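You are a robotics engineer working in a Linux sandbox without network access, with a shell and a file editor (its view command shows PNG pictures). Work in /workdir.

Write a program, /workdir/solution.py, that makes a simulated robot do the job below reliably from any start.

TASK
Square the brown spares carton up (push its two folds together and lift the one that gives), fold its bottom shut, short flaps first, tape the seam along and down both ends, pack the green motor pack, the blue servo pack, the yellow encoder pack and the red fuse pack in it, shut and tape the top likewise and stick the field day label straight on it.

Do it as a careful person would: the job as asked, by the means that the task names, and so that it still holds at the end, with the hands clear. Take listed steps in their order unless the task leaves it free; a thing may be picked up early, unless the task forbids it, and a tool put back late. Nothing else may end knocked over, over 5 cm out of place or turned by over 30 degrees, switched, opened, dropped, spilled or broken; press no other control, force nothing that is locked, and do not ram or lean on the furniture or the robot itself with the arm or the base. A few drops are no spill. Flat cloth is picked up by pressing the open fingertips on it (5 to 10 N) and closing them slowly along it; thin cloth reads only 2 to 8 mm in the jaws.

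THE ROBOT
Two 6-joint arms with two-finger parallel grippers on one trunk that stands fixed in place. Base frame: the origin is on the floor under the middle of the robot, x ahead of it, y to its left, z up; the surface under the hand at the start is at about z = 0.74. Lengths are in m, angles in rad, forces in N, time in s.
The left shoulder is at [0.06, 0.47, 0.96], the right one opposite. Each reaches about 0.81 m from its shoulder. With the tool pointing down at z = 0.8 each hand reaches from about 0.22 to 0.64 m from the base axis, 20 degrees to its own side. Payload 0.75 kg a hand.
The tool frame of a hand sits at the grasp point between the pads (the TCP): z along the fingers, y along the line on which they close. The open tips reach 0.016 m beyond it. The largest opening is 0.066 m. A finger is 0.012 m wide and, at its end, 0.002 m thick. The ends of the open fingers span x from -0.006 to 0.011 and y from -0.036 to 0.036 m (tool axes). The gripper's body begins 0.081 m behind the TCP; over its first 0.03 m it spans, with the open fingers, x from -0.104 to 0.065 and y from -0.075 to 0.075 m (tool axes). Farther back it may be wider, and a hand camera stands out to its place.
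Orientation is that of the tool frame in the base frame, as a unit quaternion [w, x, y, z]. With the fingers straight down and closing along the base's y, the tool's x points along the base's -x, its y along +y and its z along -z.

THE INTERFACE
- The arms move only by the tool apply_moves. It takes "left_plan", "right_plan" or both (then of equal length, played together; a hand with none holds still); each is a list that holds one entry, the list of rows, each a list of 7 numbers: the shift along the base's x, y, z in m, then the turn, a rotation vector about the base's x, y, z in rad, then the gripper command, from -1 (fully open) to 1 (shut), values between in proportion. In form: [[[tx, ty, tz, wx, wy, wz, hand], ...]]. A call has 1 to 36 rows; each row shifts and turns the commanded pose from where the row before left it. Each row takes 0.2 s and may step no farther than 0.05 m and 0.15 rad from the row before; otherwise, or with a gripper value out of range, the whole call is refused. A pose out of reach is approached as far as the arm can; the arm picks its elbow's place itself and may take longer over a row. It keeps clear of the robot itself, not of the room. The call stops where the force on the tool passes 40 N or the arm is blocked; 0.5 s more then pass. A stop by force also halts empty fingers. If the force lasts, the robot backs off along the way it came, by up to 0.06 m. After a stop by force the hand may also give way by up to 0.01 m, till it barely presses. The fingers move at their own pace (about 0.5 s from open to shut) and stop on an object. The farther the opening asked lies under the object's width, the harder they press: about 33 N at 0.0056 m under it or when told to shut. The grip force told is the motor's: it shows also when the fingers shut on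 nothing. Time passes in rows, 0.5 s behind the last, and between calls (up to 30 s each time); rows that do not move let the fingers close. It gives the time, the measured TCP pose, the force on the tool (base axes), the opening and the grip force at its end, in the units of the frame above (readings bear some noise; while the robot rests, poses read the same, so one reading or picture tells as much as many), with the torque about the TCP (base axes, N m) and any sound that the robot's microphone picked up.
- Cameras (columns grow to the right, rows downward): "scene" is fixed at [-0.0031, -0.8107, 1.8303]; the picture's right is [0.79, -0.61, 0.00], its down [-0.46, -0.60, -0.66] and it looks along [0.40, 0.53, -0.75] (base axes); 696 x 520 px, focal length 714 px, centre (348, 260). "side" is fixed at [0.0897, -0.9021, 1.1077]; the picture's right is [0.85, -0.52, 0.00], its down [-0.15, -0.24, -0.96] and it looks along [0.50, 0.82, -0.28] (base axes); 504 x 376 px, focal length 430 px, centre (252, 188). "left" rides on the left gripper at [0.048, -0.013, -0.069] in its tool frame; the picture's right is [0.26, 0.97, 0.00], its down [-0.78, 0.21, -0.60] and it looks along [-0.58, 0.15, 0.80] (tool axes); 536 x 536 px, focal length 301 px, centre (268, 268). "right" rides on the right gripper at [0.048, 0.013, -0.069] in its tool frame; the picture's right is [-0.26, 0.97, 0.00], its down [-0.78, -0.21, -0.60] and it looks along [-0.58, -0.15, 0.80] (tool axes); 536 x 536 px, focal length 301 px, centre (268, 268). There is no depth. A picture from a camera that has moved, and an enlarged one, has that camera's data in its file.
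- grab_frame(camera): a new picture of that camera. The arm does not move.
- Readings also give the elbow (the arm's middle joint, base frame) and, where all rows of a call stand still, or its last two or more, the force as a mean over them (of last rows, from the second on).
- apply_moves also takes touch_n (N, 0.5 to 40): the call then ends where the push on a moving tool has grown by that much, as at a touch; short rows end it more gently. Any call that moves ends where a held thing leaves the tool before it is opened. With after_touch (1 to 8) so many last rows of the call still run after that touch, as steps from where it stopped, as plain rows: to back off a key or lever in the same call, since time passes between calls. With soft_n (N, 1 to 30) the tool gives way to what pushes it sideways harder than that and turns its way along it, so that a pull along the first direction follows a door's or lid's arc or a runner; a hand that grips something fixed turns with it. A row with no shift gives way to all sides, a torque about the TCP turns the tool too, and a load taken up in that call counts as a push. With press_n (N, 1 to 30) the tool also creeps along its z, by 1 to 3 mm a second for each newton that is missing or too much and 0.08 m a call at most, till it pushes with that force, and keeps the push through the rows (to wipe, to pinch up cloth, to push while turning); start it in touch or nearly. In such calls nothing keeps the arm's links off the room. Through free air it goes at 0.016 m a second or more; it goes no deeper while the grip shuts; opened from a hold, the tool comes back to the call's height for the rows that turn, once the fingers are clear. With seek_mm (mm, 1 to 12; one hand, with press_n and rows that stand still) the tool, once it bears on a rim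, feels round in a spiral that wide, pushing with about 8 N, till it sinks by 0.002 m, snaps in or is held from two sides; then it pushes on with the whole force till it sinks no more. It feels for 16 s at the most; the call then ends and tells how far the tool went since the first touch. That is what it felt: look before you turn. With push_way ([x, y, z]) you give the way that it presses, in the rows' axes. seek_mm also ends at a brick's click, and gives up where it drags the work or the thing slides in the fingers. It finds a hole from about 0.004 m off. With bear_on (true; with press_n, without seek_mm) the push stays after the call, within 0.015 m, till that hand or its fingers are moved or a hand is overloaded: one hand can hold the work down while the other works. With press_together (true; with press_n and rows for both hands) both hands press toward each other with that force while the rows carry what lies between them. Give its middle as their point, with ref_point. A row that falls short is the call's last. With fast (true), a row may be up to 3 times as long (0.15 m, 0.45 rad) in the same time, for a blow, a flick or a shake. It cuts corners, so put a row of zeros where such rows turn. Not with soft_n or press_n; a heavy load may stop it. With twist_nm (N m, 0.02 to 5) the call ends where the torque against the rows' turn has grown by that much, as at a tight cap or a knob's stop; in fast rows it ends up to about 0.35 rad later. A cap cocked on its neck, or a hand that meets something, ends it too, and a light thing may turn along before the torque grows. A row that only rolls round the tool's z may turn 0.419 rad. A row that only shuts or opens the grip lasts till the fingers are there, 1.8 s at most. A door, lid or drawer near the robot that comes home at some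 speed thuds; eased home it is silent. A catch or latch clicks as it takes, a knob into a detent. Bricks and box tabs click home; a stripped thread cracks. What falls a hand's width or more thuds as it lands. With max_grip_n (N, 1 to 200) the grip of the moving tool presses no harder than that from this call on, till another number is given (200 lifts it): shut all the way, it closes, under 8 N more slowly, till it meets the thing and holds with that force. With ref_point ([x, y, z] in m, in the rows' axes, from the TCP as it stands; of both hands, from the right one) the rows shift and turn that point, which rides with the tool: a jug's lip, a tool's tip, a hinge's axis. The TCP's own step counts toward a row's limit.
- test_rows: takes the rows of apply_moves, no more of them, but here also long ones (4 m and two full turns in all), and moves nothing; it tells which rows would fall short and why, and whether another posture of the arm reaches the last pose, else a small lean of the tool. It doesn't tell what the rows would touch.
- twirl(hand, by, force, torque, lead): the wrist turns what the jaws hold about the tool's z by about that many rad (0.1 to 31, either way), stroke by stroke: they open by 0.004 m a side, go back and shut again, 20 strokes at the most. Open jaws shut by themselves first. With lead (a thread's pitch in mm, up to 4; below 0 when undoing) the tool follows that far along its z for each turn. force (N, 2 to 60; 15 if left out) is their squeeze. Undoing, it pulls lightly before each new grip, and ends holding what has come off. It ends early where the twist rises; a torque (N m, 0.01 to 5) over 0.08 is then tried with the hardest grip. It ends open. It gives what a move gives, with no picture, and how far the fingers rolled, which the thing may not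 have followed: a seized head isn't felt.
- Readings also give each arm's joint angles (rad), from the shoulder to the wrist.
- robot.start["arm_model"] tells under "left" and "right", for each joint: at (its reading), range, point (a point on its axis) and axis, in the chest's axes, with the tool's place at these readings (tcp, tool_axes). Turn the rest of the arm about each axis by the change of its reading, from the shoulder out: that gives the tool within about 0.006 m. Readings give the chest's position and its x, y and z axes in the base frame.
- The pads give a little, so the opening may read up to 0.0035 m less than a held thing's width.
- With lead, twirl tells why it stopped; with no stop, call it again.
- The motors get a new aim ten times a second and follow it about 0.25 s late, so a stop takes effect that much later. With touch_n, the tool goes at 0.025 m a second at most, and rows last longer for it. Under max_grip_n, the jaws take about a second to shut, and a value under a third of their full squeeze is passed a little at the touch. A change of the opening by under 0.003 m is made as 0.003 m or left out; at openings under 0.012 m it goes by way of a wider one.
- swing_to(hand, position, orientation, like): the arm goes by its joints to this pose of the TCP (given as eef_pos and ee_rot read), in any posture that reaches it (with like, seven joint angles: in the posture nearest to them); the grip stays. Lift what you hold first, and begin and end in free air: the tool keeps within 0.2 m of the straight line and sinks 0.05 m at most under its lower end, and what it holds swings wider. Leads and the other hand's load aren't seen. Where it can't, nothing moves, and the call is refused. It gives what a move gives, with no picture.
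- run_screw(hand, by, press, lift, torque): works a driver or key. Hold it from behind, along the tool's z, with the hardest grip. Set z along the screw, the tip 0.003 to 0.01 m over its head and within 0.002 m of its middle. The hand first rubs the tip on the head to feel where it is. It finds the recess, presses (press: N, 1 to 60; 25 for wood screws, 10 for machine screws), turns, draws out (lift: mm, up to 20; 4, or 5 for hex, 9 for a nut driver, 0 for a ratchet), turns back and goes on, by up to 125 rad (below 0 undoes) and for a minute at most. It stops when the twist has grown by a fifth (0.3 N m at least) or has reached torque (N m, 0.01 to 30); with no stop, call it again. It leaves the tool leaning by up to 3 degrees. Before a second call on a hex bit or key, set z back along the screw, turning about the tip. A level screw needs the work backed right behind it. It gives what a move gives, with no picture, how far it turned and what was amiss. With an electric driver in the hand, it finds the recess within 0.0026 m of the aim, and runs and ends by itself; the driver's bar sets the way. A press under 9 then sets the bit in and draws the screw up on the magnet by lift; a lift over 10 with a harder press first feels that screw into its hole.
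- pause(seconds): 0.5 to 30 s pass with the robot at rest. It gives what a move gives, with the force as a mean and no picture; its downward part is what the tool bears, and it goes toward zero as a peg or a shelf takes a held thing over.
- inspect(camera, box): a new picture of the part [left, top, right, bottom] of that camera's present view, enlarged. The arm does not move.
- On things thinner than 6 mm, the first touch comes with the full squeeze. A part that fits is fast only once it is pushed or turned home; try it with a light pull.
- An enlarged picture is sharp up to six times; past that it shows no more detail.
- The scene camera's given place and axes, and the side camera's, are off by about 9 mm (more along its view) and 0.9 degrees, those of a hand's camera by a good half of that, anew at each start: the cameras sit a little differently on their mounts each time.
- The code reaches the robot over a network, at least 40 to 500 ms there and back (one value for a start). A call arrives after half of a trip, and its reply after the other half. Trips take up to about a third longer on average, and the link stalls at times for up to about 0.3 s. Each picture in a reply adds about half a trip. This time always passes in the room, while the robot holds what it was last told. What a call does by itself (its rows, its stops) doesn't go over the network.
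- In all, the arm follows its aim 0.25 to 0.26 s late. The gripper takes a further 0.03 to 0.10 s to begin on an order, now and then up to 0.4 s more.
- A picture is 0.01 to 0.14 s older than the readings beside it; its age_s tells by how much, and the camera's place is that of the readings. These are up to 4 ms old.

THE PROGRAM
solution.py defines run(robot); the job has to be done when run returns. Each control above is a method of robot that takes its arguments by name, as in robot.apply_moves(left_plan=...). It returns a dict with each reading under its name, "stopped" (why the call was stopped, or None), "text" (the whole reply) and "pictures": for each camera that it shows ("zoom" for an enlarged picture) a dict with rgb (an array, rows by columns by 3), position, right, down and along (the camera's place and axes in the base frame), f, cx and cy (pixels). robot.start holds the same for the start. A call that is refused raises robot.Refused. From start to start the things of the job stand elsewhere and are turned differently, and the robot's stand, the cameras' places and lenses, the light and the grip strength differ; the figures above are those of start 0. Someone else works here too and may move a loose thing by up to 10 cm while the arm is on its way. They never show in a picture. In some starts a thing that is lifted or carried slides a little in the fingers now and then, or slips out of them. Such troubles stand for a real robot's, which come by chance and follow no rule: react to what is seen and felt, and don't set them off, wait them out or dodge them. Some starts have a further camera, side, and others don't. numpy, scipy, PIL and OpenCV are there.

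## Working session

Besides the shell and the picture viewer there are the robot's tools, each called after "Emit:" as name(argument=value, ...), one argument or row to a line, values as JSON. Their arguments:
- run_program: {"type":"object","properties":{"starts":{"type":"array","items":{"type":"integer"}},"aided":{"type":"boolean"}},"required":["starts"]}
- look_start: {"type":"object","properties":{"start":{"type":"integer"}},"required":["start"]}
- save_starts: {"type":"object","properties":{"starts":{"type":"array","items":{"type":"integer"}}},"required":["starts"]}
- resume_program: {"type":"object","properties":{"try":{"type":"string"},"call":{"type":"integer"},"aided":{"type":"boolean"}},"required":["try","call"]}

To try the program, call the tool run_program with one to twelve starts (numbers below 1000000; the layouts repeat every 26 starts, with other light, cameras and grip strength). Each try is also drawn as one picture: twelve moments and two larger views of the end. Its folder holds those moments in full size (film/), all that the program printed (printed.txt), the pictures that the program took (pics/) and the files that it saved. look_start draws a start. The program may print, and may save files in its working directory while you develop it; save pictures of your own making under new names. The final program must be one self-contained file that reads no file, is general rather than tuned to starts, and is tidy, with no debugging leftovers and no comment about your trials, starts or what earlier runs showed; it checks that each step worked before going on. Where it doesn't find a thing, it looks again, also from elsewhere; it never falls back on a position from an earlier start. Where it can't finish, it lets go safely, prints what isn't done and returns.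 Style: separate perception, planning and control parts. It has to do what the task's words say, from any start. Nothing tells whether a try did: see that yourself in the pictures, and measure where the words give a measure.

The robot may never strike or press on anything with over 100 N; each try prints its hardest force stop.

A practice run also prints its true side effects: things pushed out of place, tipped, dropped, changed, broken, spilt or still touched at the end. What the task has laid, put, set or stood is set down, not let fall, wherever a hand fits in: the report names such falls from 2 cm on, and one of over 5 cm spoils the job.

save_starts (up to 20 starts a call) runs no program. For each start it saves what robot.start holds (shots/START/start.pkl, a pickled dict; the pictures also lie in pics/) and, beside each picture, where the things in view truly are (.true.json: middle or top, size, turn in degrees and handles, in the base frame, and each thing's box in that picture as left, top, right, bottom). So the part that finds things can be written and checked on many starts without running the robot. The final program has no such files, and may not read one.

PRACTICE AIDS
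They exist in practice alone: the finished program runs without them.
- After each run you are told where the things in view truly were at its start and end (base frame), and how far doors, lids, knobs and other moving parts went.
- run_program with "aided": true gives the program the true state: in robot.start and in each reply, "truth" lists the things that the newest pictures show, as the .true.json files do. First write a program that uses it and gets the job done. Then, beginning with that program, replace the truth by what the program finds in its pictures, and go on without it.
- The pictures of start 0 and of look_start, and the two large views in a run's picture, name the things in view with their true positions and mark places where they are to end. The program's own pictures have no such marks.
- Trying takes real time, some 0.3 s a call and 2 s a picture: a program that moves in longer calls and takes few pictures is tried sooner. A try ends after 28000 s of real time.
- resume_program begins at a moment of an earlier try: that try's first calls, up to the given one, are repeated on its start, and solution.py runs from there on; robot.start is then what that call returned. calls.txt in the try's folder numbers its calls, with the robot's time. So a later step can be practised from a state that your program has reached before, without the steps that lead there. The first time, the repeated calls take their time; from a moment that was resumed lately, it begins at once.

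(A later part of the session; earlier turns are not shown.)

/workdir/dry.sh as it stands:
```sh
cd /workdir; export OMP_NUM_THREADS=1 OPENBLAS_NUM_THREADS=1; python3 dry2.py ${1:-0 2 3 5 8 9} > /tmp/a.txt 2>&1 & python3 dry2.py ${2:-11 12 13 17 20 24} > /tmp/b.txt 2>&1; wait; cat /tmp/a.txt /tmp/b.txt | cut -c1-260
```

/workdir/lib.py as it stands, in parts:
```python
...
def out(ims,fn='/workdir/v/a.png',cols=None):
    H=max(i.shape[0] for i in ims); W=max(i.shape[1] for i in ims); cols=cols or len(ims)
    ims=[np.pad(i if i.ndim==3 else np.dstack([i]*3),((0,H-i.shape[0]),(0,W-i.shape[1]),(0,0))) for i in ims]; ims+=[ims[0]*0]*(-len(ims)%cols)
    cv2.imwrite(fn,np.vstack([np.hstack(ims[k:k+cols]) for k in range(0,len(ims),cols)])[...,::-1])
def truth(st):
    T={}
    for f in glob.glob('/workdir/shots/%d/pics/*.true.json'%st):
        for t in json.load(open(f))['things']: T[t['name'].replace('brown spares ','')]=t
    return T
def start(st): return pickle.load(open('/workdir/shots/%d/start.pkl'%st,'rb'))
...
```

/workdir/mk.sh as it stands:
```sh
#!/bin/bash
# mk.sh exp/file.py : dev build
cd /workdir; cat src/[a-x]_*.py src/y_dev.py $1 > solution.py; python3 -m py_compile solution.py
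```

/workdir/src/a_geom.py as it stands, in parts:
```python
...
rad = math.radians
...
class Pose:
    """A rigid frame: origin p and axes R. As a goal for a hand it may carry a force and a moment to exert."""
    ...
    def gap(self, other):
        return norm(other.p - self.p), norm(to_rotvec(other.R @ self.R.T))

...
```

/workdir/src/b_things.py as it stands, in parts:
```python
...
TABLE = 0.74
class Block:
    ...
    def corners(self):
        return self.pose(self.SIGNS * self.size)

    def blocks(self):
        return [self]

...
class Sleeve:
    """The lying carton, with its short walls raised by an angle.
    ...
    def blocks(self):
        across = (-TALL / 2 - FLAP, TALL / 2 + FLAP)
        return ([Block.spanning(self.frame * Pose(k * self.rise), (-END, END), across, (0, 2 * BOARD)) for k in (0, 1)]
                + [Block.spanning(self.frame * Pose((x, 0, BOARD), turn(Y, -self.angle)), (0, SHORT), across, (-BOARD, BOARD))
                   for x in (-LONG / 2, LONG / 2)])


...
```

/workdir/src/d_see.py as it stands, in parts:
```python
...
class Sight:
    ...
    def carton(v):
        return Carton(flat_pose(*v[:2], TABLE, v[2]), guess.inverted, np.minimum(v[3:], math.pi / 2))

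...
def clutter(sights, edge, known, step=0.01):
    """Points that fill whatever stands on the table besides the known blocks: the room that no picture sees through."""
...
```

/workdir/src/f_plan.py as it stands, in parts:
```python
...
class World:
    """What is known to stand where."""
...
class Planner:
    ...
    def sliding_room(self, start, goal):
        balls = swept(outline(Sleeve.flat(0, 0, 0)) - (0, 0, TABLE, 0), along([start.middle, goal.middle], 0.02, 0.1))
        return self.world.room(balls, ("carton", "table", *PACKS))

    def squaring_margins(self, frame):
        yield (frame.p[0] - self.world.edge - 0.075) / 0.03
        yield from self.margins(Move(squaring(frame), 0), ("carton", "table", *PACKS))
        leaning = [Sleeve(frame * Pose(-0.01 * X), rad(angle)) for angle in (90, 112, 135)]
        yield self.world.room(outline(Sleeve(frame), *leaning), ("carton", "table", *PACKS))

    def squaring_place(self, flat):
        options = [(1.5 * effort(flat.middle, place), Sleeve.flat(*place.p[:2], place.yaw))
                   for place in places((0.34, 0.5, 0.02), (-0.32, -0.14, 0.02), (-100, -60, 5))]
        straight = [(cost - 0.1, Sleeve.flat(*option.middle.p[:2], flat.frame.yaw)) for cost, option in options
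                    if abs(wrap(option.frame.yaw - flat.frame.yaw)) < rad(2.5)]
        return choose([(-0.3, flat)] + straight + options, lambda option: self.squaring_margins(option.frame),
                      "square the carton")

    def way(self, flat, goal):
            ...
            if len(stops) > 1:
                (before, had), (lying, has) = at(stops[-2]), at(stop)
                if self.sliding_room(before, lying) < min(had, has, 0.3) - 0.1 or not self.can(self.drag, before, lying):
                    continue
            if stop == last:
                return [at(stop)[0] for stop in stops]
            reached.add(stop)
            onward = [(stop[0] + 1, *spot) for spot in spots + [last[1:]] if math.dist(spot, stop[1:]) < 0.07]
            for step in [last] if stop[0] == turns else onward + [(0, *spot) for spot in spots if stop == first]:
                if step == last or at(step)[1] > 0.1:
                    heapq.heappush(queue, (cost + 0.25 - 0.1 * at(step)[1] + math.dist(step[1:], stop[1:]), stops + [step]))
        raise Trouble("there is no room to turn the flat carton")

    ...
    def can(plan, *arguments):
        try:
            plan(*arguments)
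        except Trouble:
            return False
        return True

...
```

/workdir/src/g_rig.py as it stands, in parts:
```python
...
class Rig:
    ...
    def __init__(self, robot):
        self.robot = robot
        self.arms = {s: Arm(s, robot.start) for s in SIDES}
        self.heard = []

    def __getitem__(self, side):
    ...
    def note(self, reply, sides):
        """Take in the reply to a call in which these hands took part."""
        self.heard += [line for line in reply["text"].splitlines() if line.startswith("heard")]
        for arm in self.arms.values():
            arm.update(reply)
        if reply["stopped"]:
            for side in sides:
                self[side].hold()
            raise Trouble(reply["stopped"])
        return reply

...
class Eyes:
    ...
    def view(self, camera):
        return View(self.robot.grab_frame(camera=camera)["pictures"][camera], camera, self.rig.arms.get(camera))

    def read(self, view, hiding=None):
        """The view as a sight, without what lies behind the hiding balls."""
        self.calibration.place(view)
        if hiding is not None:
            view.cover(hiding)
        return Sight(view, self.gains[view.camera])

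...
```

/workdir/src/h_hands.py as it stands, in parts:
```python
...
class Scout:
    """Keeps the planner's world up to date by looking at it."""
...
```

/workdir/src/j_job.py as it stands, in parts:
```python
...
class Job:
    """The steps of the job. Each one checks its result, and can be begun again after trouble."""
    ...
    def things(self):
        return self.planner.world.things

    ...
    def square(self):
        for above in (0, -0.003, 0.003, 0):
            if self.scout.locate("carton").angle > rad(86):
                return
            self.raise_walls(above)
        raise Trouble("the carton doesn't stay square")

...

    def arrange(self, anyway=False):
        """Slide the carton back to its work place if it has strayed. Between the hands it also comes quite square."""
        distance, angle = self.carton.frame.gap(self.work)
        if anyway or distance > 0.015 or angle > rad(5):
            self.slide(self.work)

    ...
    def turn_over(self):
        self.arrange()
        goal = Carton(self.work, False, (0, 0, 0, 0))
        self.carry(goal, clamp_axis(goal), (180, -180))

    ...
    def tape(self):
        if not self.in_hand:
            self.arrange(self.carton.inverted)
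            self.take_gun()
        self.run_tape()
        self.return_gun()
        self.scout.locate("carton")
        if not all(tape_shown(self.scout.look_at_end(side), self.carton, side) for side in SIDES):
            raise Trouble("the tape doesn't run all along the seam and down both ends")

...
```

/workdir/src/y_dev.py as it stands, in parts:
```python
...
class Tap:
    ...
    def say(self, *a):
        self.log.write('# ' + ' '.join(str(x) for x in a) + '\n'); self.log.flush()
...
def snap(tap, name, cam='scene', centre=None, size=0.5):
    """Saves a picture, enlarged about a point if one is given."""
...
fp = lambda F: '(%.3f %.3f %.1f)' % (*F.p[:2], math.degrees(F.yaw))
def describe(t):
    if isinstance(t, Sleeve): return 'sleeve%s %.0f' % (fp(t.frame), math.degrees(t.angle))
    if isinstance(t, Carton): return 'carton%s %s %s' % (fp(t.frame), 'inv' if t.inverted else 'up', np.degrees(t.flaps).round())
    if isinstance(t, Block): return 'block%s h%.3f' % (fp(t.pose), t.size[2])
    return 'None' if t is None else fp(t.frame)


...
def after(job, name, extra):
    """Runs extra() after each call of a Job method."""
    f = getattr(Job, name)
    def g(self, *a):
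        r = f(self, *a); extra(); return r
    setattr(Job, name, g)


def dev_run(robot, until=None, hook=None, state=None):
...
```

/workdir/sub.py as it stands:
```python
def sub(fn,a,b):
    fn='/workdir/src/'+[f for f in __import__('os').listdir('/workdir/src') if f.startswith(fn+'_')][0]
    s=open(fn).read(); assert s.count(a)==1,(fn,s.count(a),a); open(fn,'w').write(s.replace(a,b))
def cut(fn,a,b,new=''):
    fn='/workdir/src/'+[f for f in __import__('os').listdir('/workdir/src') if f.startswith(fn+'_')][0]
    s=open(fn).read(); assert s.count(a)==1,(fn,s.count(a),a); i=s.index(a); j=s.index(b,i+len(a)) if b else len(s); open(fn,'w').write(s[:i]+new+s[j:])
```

```bash
cd /workdir; cat dry2.py; python3 - <<'EOF'
exec(open('lib.py').read())
for st in range(26):
    T=truth(st); s=start(st); t=T.get('carton inside') or T['carton']
    c=T.get('carton')
    print(st,'carton',c and c['centre'][:2],c and c['yaw'],'label',[ (T[k]['centre'][:2],T[k]['yaw']) for k in T if 'label' in k],'gun',[(T[k]['centre'][:2],T[k]['yaw']) for k in T if 'gun' in k],'side' in s['pictures'])
EOF
```

```text
exec(open('lib.py').read())
import sys,time
stat={}
def callers(): return [f.name for f in traceback.extract_stack()[:-2]]
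def play(self,paths):
    tr={s:self[s].track(p) for s,p in paths.items()}
    n=max(len(t) for t in tr.values()); stat['t']+=0.2*n+0.7
    for k in range(0,n,2):
        B=[J.planner.balls(s,[self[s].model.chain(tr[s][min(k,len(tr[s])-1)] if s in tr else self[s].q)[0]],self[s].gap,J.hands.held[s]) for s in SIDES]
        d=apart(*B)
        if d<stat['apart'][0]: stat['apart']=(round(d,3),[c for c in callers() if c not in('go','swing')][-2:])
    for s,p in paths.items():
        a=self[s]; dq=np.abs(np.diff(np.vstack([a.q,tr[s]]),axis=0)).max()
        if dq>stat['dq'][0]: stat['dq']=(round(dq,2),[c for c in callers() if c not in('go','swing')][-2:])
        a.read=tr[s][-1]-a.offsets; a.aim=p[-1]; g=(1-a.jaws)*MAX_GAP/2; c=callers()
        if c[-1]=='set_jaws': a.gap=g+(0.007 if c[-2]=='take' else 0.017 if c[-2]=='take_gun' else 0)
def jump(self,side,q):
    a=self[side]; a.read=q-a.offsets; a.aim=a.pose; stat['t']+=4; stat['jumps'].append(side[0]+('!' if J.hands.held[side] is not None else ''))
def pause(self,s): stat['t']+=s
Rig.play,Rig.jump,Rig.pause=play,jump,pause
def sights_(self,c): stat['pics']+=len(c); return [1]*len(c)
Scout.sights=sights_; Job.sight_gun=lambda s:None; tape_shown=lambda *a:True; Scout.find=staticmethod(lambda s,n,g=None:copy.copy(g)); shown_in_place=lambda *a:True
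def survey_(self):
    self.planner.world=(lambda e,t,c:World(e,t,c[c[:,2]<TABLE+0.28]))(*pickle.load(open('cal/w%d.pkl'%st,'rb')))
    for s in SIDES: jump(self.rig,s,self.rig[s].model.rate(surveying(s,self.rig[s].model.shoulder)[-1:],self.rig[s].q)[1])
Scout.survey=survey_
for st in ([int(a) for a in sys.argv[1:]] or SV):
    stat=dict(t=0,pics=0,apart=(1,),dq=(0,),jumps=[]); J=Job(NS(start=start(st),Refused=KeyboardInterrupt)); t=time.time(); r='ok'
    for w,step in J.steps():
        try: step()
        except Trouble as e:
            r='%s: %s %s'%(w,e,[f.name for f in traceback.extract_tb(e.__traceback__)][1:]); tb=e.__traceback__
            while tb:
                if tb.tb_frame.f_code.co_name=='route' and 'floor' in tb.tb_frame.f_locals:
                    L=tb.tb_frame.f_locals; r+=' needed %.3f here %.3f goal %.3f'%(L['floor'],L['clearance'](L['here'],L['here']),L['clearance'](L['goal'],L['goal']))
                    b=J.planner.balls(L['side'],[L['model'].chain(np.array(L[k]))[0] for k in ('here','goal')],L['gap'],L['held']); print('apart',apart(b,L['others']),np.array([L[k] for k in ('here','goal')]),[L['model'].chain(np.array(L[k]))[0].p for k in ('here','goal')], 'other',J.rig[OTHER[L['side']]].aim.p)
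                tb=tb.tb_next
            break
    stat['t']=round(stat['t']); stat['jumps']=''.join(stat['jumps']); print(st,r,*stat.values(),'cpu%.0f'%(time.time()-t),flush=True)
0 carton None None label [([0.581, 0.077], -91.0), ([0.617, 0.076], -91.0)] gun [] True
1 carton [0.507, -0.142] -87.0 label [([0.644, 0.137], -95.0), ([0.68, 0.133], -95.0)] gun [] True
2 carton [0.419, -0.161] -74.0 label [([0.604, 0.054], -55.0)] gun [] True
3 carton [0.514, -0.243] -111.0 label [([0.576, 0.003], -75.0)] gun [] True
4 carton [0.477, -0.269] -110.0 label [([0.581, -0.025], -64.0)] gun [] True
5 carton [0.435, -0.276] -90.0 label [([0.635, -0.144], -86.0)] gun [] True
6 carton [0.426, -0.277] -113.0 label [([0.564, -0.006], -91.0), ([0.601, -0.007], -91.0)] gun [] True
7 carton [0.471, -0.182] -105.0 label [([0.611, 0.081], -119.0)] gun [] True
8 carton [0.383, -0.287] -7.0 label [([0.501, 0.013], -90.0)] gun [([0.433, -0.629], 15.0)] True
9 carton [0.47, -0.275] -90.0 label [([0.575, -0.03], -90.0)] gun [] True
10 carton [0.421, -0.178] -99.0 label [([0.592, 0.051], -87.0)] gun [] True
11 carton [0.374, -0.148] -86.0 label [([0.58, 0.079], -87.0), ([0.616, 0.08], -87.0)] gun [] True
12 carton [0.406, -0.107] -96.0 label [([0.583, 0.187], -77.0), ([0.619, 0.195], -77.0)] gun [] True
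13 carton None None label [([0.59, -0.005], -73.0)] gun [] True
14 carton [0.509, -0.284] -68.0 label [([0.608, -0.044], -76.0)] gun [] True
15 carton None None label [([0.597, 0.104], -89.0)] gun [] True
16 carton [0.532, -0.171] -94.0 label [([0.602, 0.095], -94.0)] gun [] True
17 carton [0.453, -0.259] -30.0 label [([0.614, -0.103], -92.0)] gun [] True
18 carton [0.379, -0.094] -84.0 label [([0.625, 0.146], -60.0)] gun [] True
19 carton [0.462, -0.107] -84.0 label [([0.619, 0.088], -93.0)] gun [] True
20 carton [0.383, -0.21] -86.0 label [([0.551, 0.03], -87.0)] gun [] True
21 carton [0.428, -0.251] -80.0 label [([0.623, -0.036], -61.0)] gun [] True
22 carton [0.454, -0.288] -68.0 label [([0.624, -0.149], -69.0)] gun [] True
23 carton [0.47, -0.175] -90.0 label [([0.575, 0.07], -90.0)] gun [] True
24 carton [0.484, -0.228] -121.0 label [([0.593, 0.065], -72.0)] gun [] True
25 carton None None label [([0.625, 0.07], -90.0)] gun [] True
```

```bash
cd /workdir; cat > t33.py <<'EOF'
exec(open('lib.py').read())
import sys,time
st=int(sys.argv[1])
J=Job(NS(start=start(st),Refused=KeyboardInterrupt)); P=J.planner
P.world=(lambda e,t,c:World(e,t,c[c[:,2]<TABLE+0.28]))(*pickle.load(open('cal/w%d.pkl'%st,'rb')))
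flat=J.carton; goal=P.squaring_place(flat); print('edge',P.world.edge,'flat',fp(flat.middle),'goal',fp(goal.middle),list(np.round(list(P.squaring_margins(goal.frame)),2)), list(np.round(list(P.squaring_margins(flat.frame)),2)))
print('room',P.sliding_room(flat,flat),P.sliding_room(goal,goal),P.sliding_room(flat,goal),P.can(P.drag,flat,goal))
im=np.full((900,500,3),255,np.uint8); px=lambda p:(int((p[0]-0.2)*1000),int((0.2-p[1])*1000))
for p in P.world.clutter.data: cv2.circle(im,px(p),3,(120,120,120),-1)
for n,t in P.world.things.items():
    for b in t.blocks(): cv2.polylines(im,[cv2.convexHull(np.array([px(p) for p in b.corners()]))],True,(255,0,0),1)
for b in goal.blocks(): cv2.polylines(im,[cv2.convexHull(np.array([px(p) for p in b.corners()]))],True,(0,0,255),1)
cv2.line(im,px((P.world.edge,1)),px((P.world.edge,-1)),(0,160,0))
out([im])
EOF
python3 t33.py 9
```

```text
edge 0.2820000000000001 flat (0.473 -0.345 -89.1) goal (0.400 -0.160 -89.1) [np.float64(1.4), np.float64(1.99), np.float64(2.94), np.float64(1.0), np.float64(6.1), np.float64(1.0), np.float64(6.41), np.float64(1.0)] [np.float64(3.82), np.float64(-1.03), np.float64(1.72), np.float64(0.18), np.float64(3.74), np.float64(-1.53), np.float64(9.32), np.float64(0.31)]
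room 1.0 1.0 -0.4937910608451029 True
```

View /workdir/v/a.png

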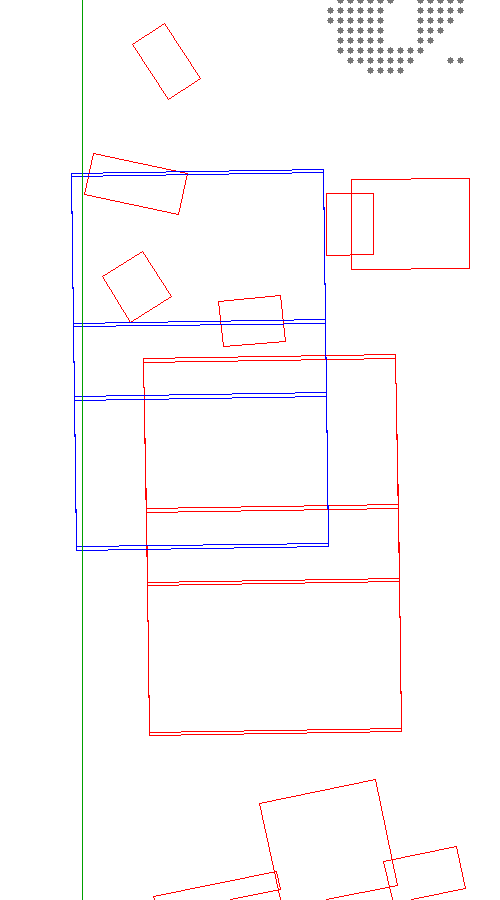

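```bash
cd /workdir; cat > /tmp/ed2.py <<'EOF'
from sub import *
sub('f','''            for step in [last] if stop[0] == turns else onward + [(0, *spot) for spot in spots if stop == first]:''',
'''            for step in ([last] if stop[0] == turns else onward) + [(0, *spot) for spot in spots if stop == first]:''')
sub('f','''        leaning = [Sleeve(frame * Pose(-0.01 * X), rad(angle)) for angle in (90, 112, 135)]''',
'''        leaning = [Sleeve(frame * Pose(-0.01 * X), rad(angle)) for angle in (22, 45, 68, 90, 112, 135)]''')
sub('j','''    def arrange(self, anyway=False):
        """Slide the carton back to its work place if it has strayed. Between the hands it also comes quite square."""
        distance, angle = self.carton.frame.gap(self.work)
        if anyway or distance > 0.015 or angle > rad(5):''','''    def arrange(self):
        """Slide the carton back to its work place if it has strayed."""
        distance, angle = self.carton.frame.gap(self.work)
        if distance > 0.015 or angle > rad(5):''')
sub('j','self.arrange(self.carton.inverted)','self.arrange()')
sub('g','''        self.heard = []
''','')
sub('g','''        self.heard += [line for line in reply["text"].splitlines() if line.startswith("heard")]
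''','')
EOF
python3 /tmp/ed2.py; bash dry.sh
```

```text
0 ok 907 96 (-0.005, ['fold', 'bend']) (np.float64(0.25), ['tape', 'run_tape']) lrllllll cpu23
2 ok 921 99 (-0.005, ['fold', 'bend']) (np.float64(0.26), ['run_tape', 'reach']) lrllllll cpu48
3 ok 953 112 (-0.005, ['fold', 'bend']) (np.float64(0.27), ['tape', 'run_tape']) lrllll cpu92
5 ok 950 103 (-0.005, ['fold', 'bend']) (np.float64(0.27), ['tape', 'run_tape']) lrllllll cpu46
8 ok 950 112 (-0.005, ['fold', 'bend']) (np.float64(0.22), ['begin', 'travel']) lrllll cpu95
9 ok 959 108 (-0.005, ['fold', 'bend']) (np.float64(0.27), ['tape', 'run_tape']) lrllll cpu48
11 ok 847 92 (-0.005, ['fold', 'bend']) (np.float64(0.33), ['tape', 'run_tape']) lrllllll cpu69
12 ok 899 94 (-0.005, ['fold', 'bend']) (np.float64(0.27), ['tape', 'run_tape']) lrllll cpu26
13 ok 1017 117 (-0.005, ['fold', 'bend']) (np.float64(0.25), ['tape', 'run_tape']) lrllll cpu55
17 ok 954 109 (-0.005, ['fold', 'bend']) (np.float64(0.27), ['tape', 'run_tape']) lrllllll cpu74
20 ok 873 94 (-0.005, ['fold', 'bend']) (np.float64(0.27), ['tape', 'run_tape']) lrllllll cpu22
24 ok 963 110 (-0.006, ['fold', 'bend']) (np.float64(0.26), ['take_gun', 'reach']) lrllll cpu73
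```

```bash
cd /workdir; cat > exp/full.py <<'EOF'
def hook(job,tap):
    after(job,'meet',lambda: tap.say('met',describe(job.carton),job.rig['right'].force))
    for n in ('bend','finish','carry'): after(job,n,lambda: snap(tap,'c','scene',job.carton.frame((0,0,0.1)),0.5))
    f=Scout.look_at_end
    def g(self,side):
        s=f(self,side); cv2.imwrite('s_%03d_end.png'%tap.n,s.view.rgb[...,::-1]); return s
    Scout.look_at_end=g
    r=Job.recover; n=[0]
    def rec(self):
        snap(tap,'fail','scene'); n[0]+=1
        if n[0]>5: raise SystemExit
        r(self)
    Job.recover=rec
def run(robot):
    try: dev_run(robot, hook=hook)
    except SystemExit: pass
EOF
./mk.sh exp/full.py
```

```text
(no output)
```

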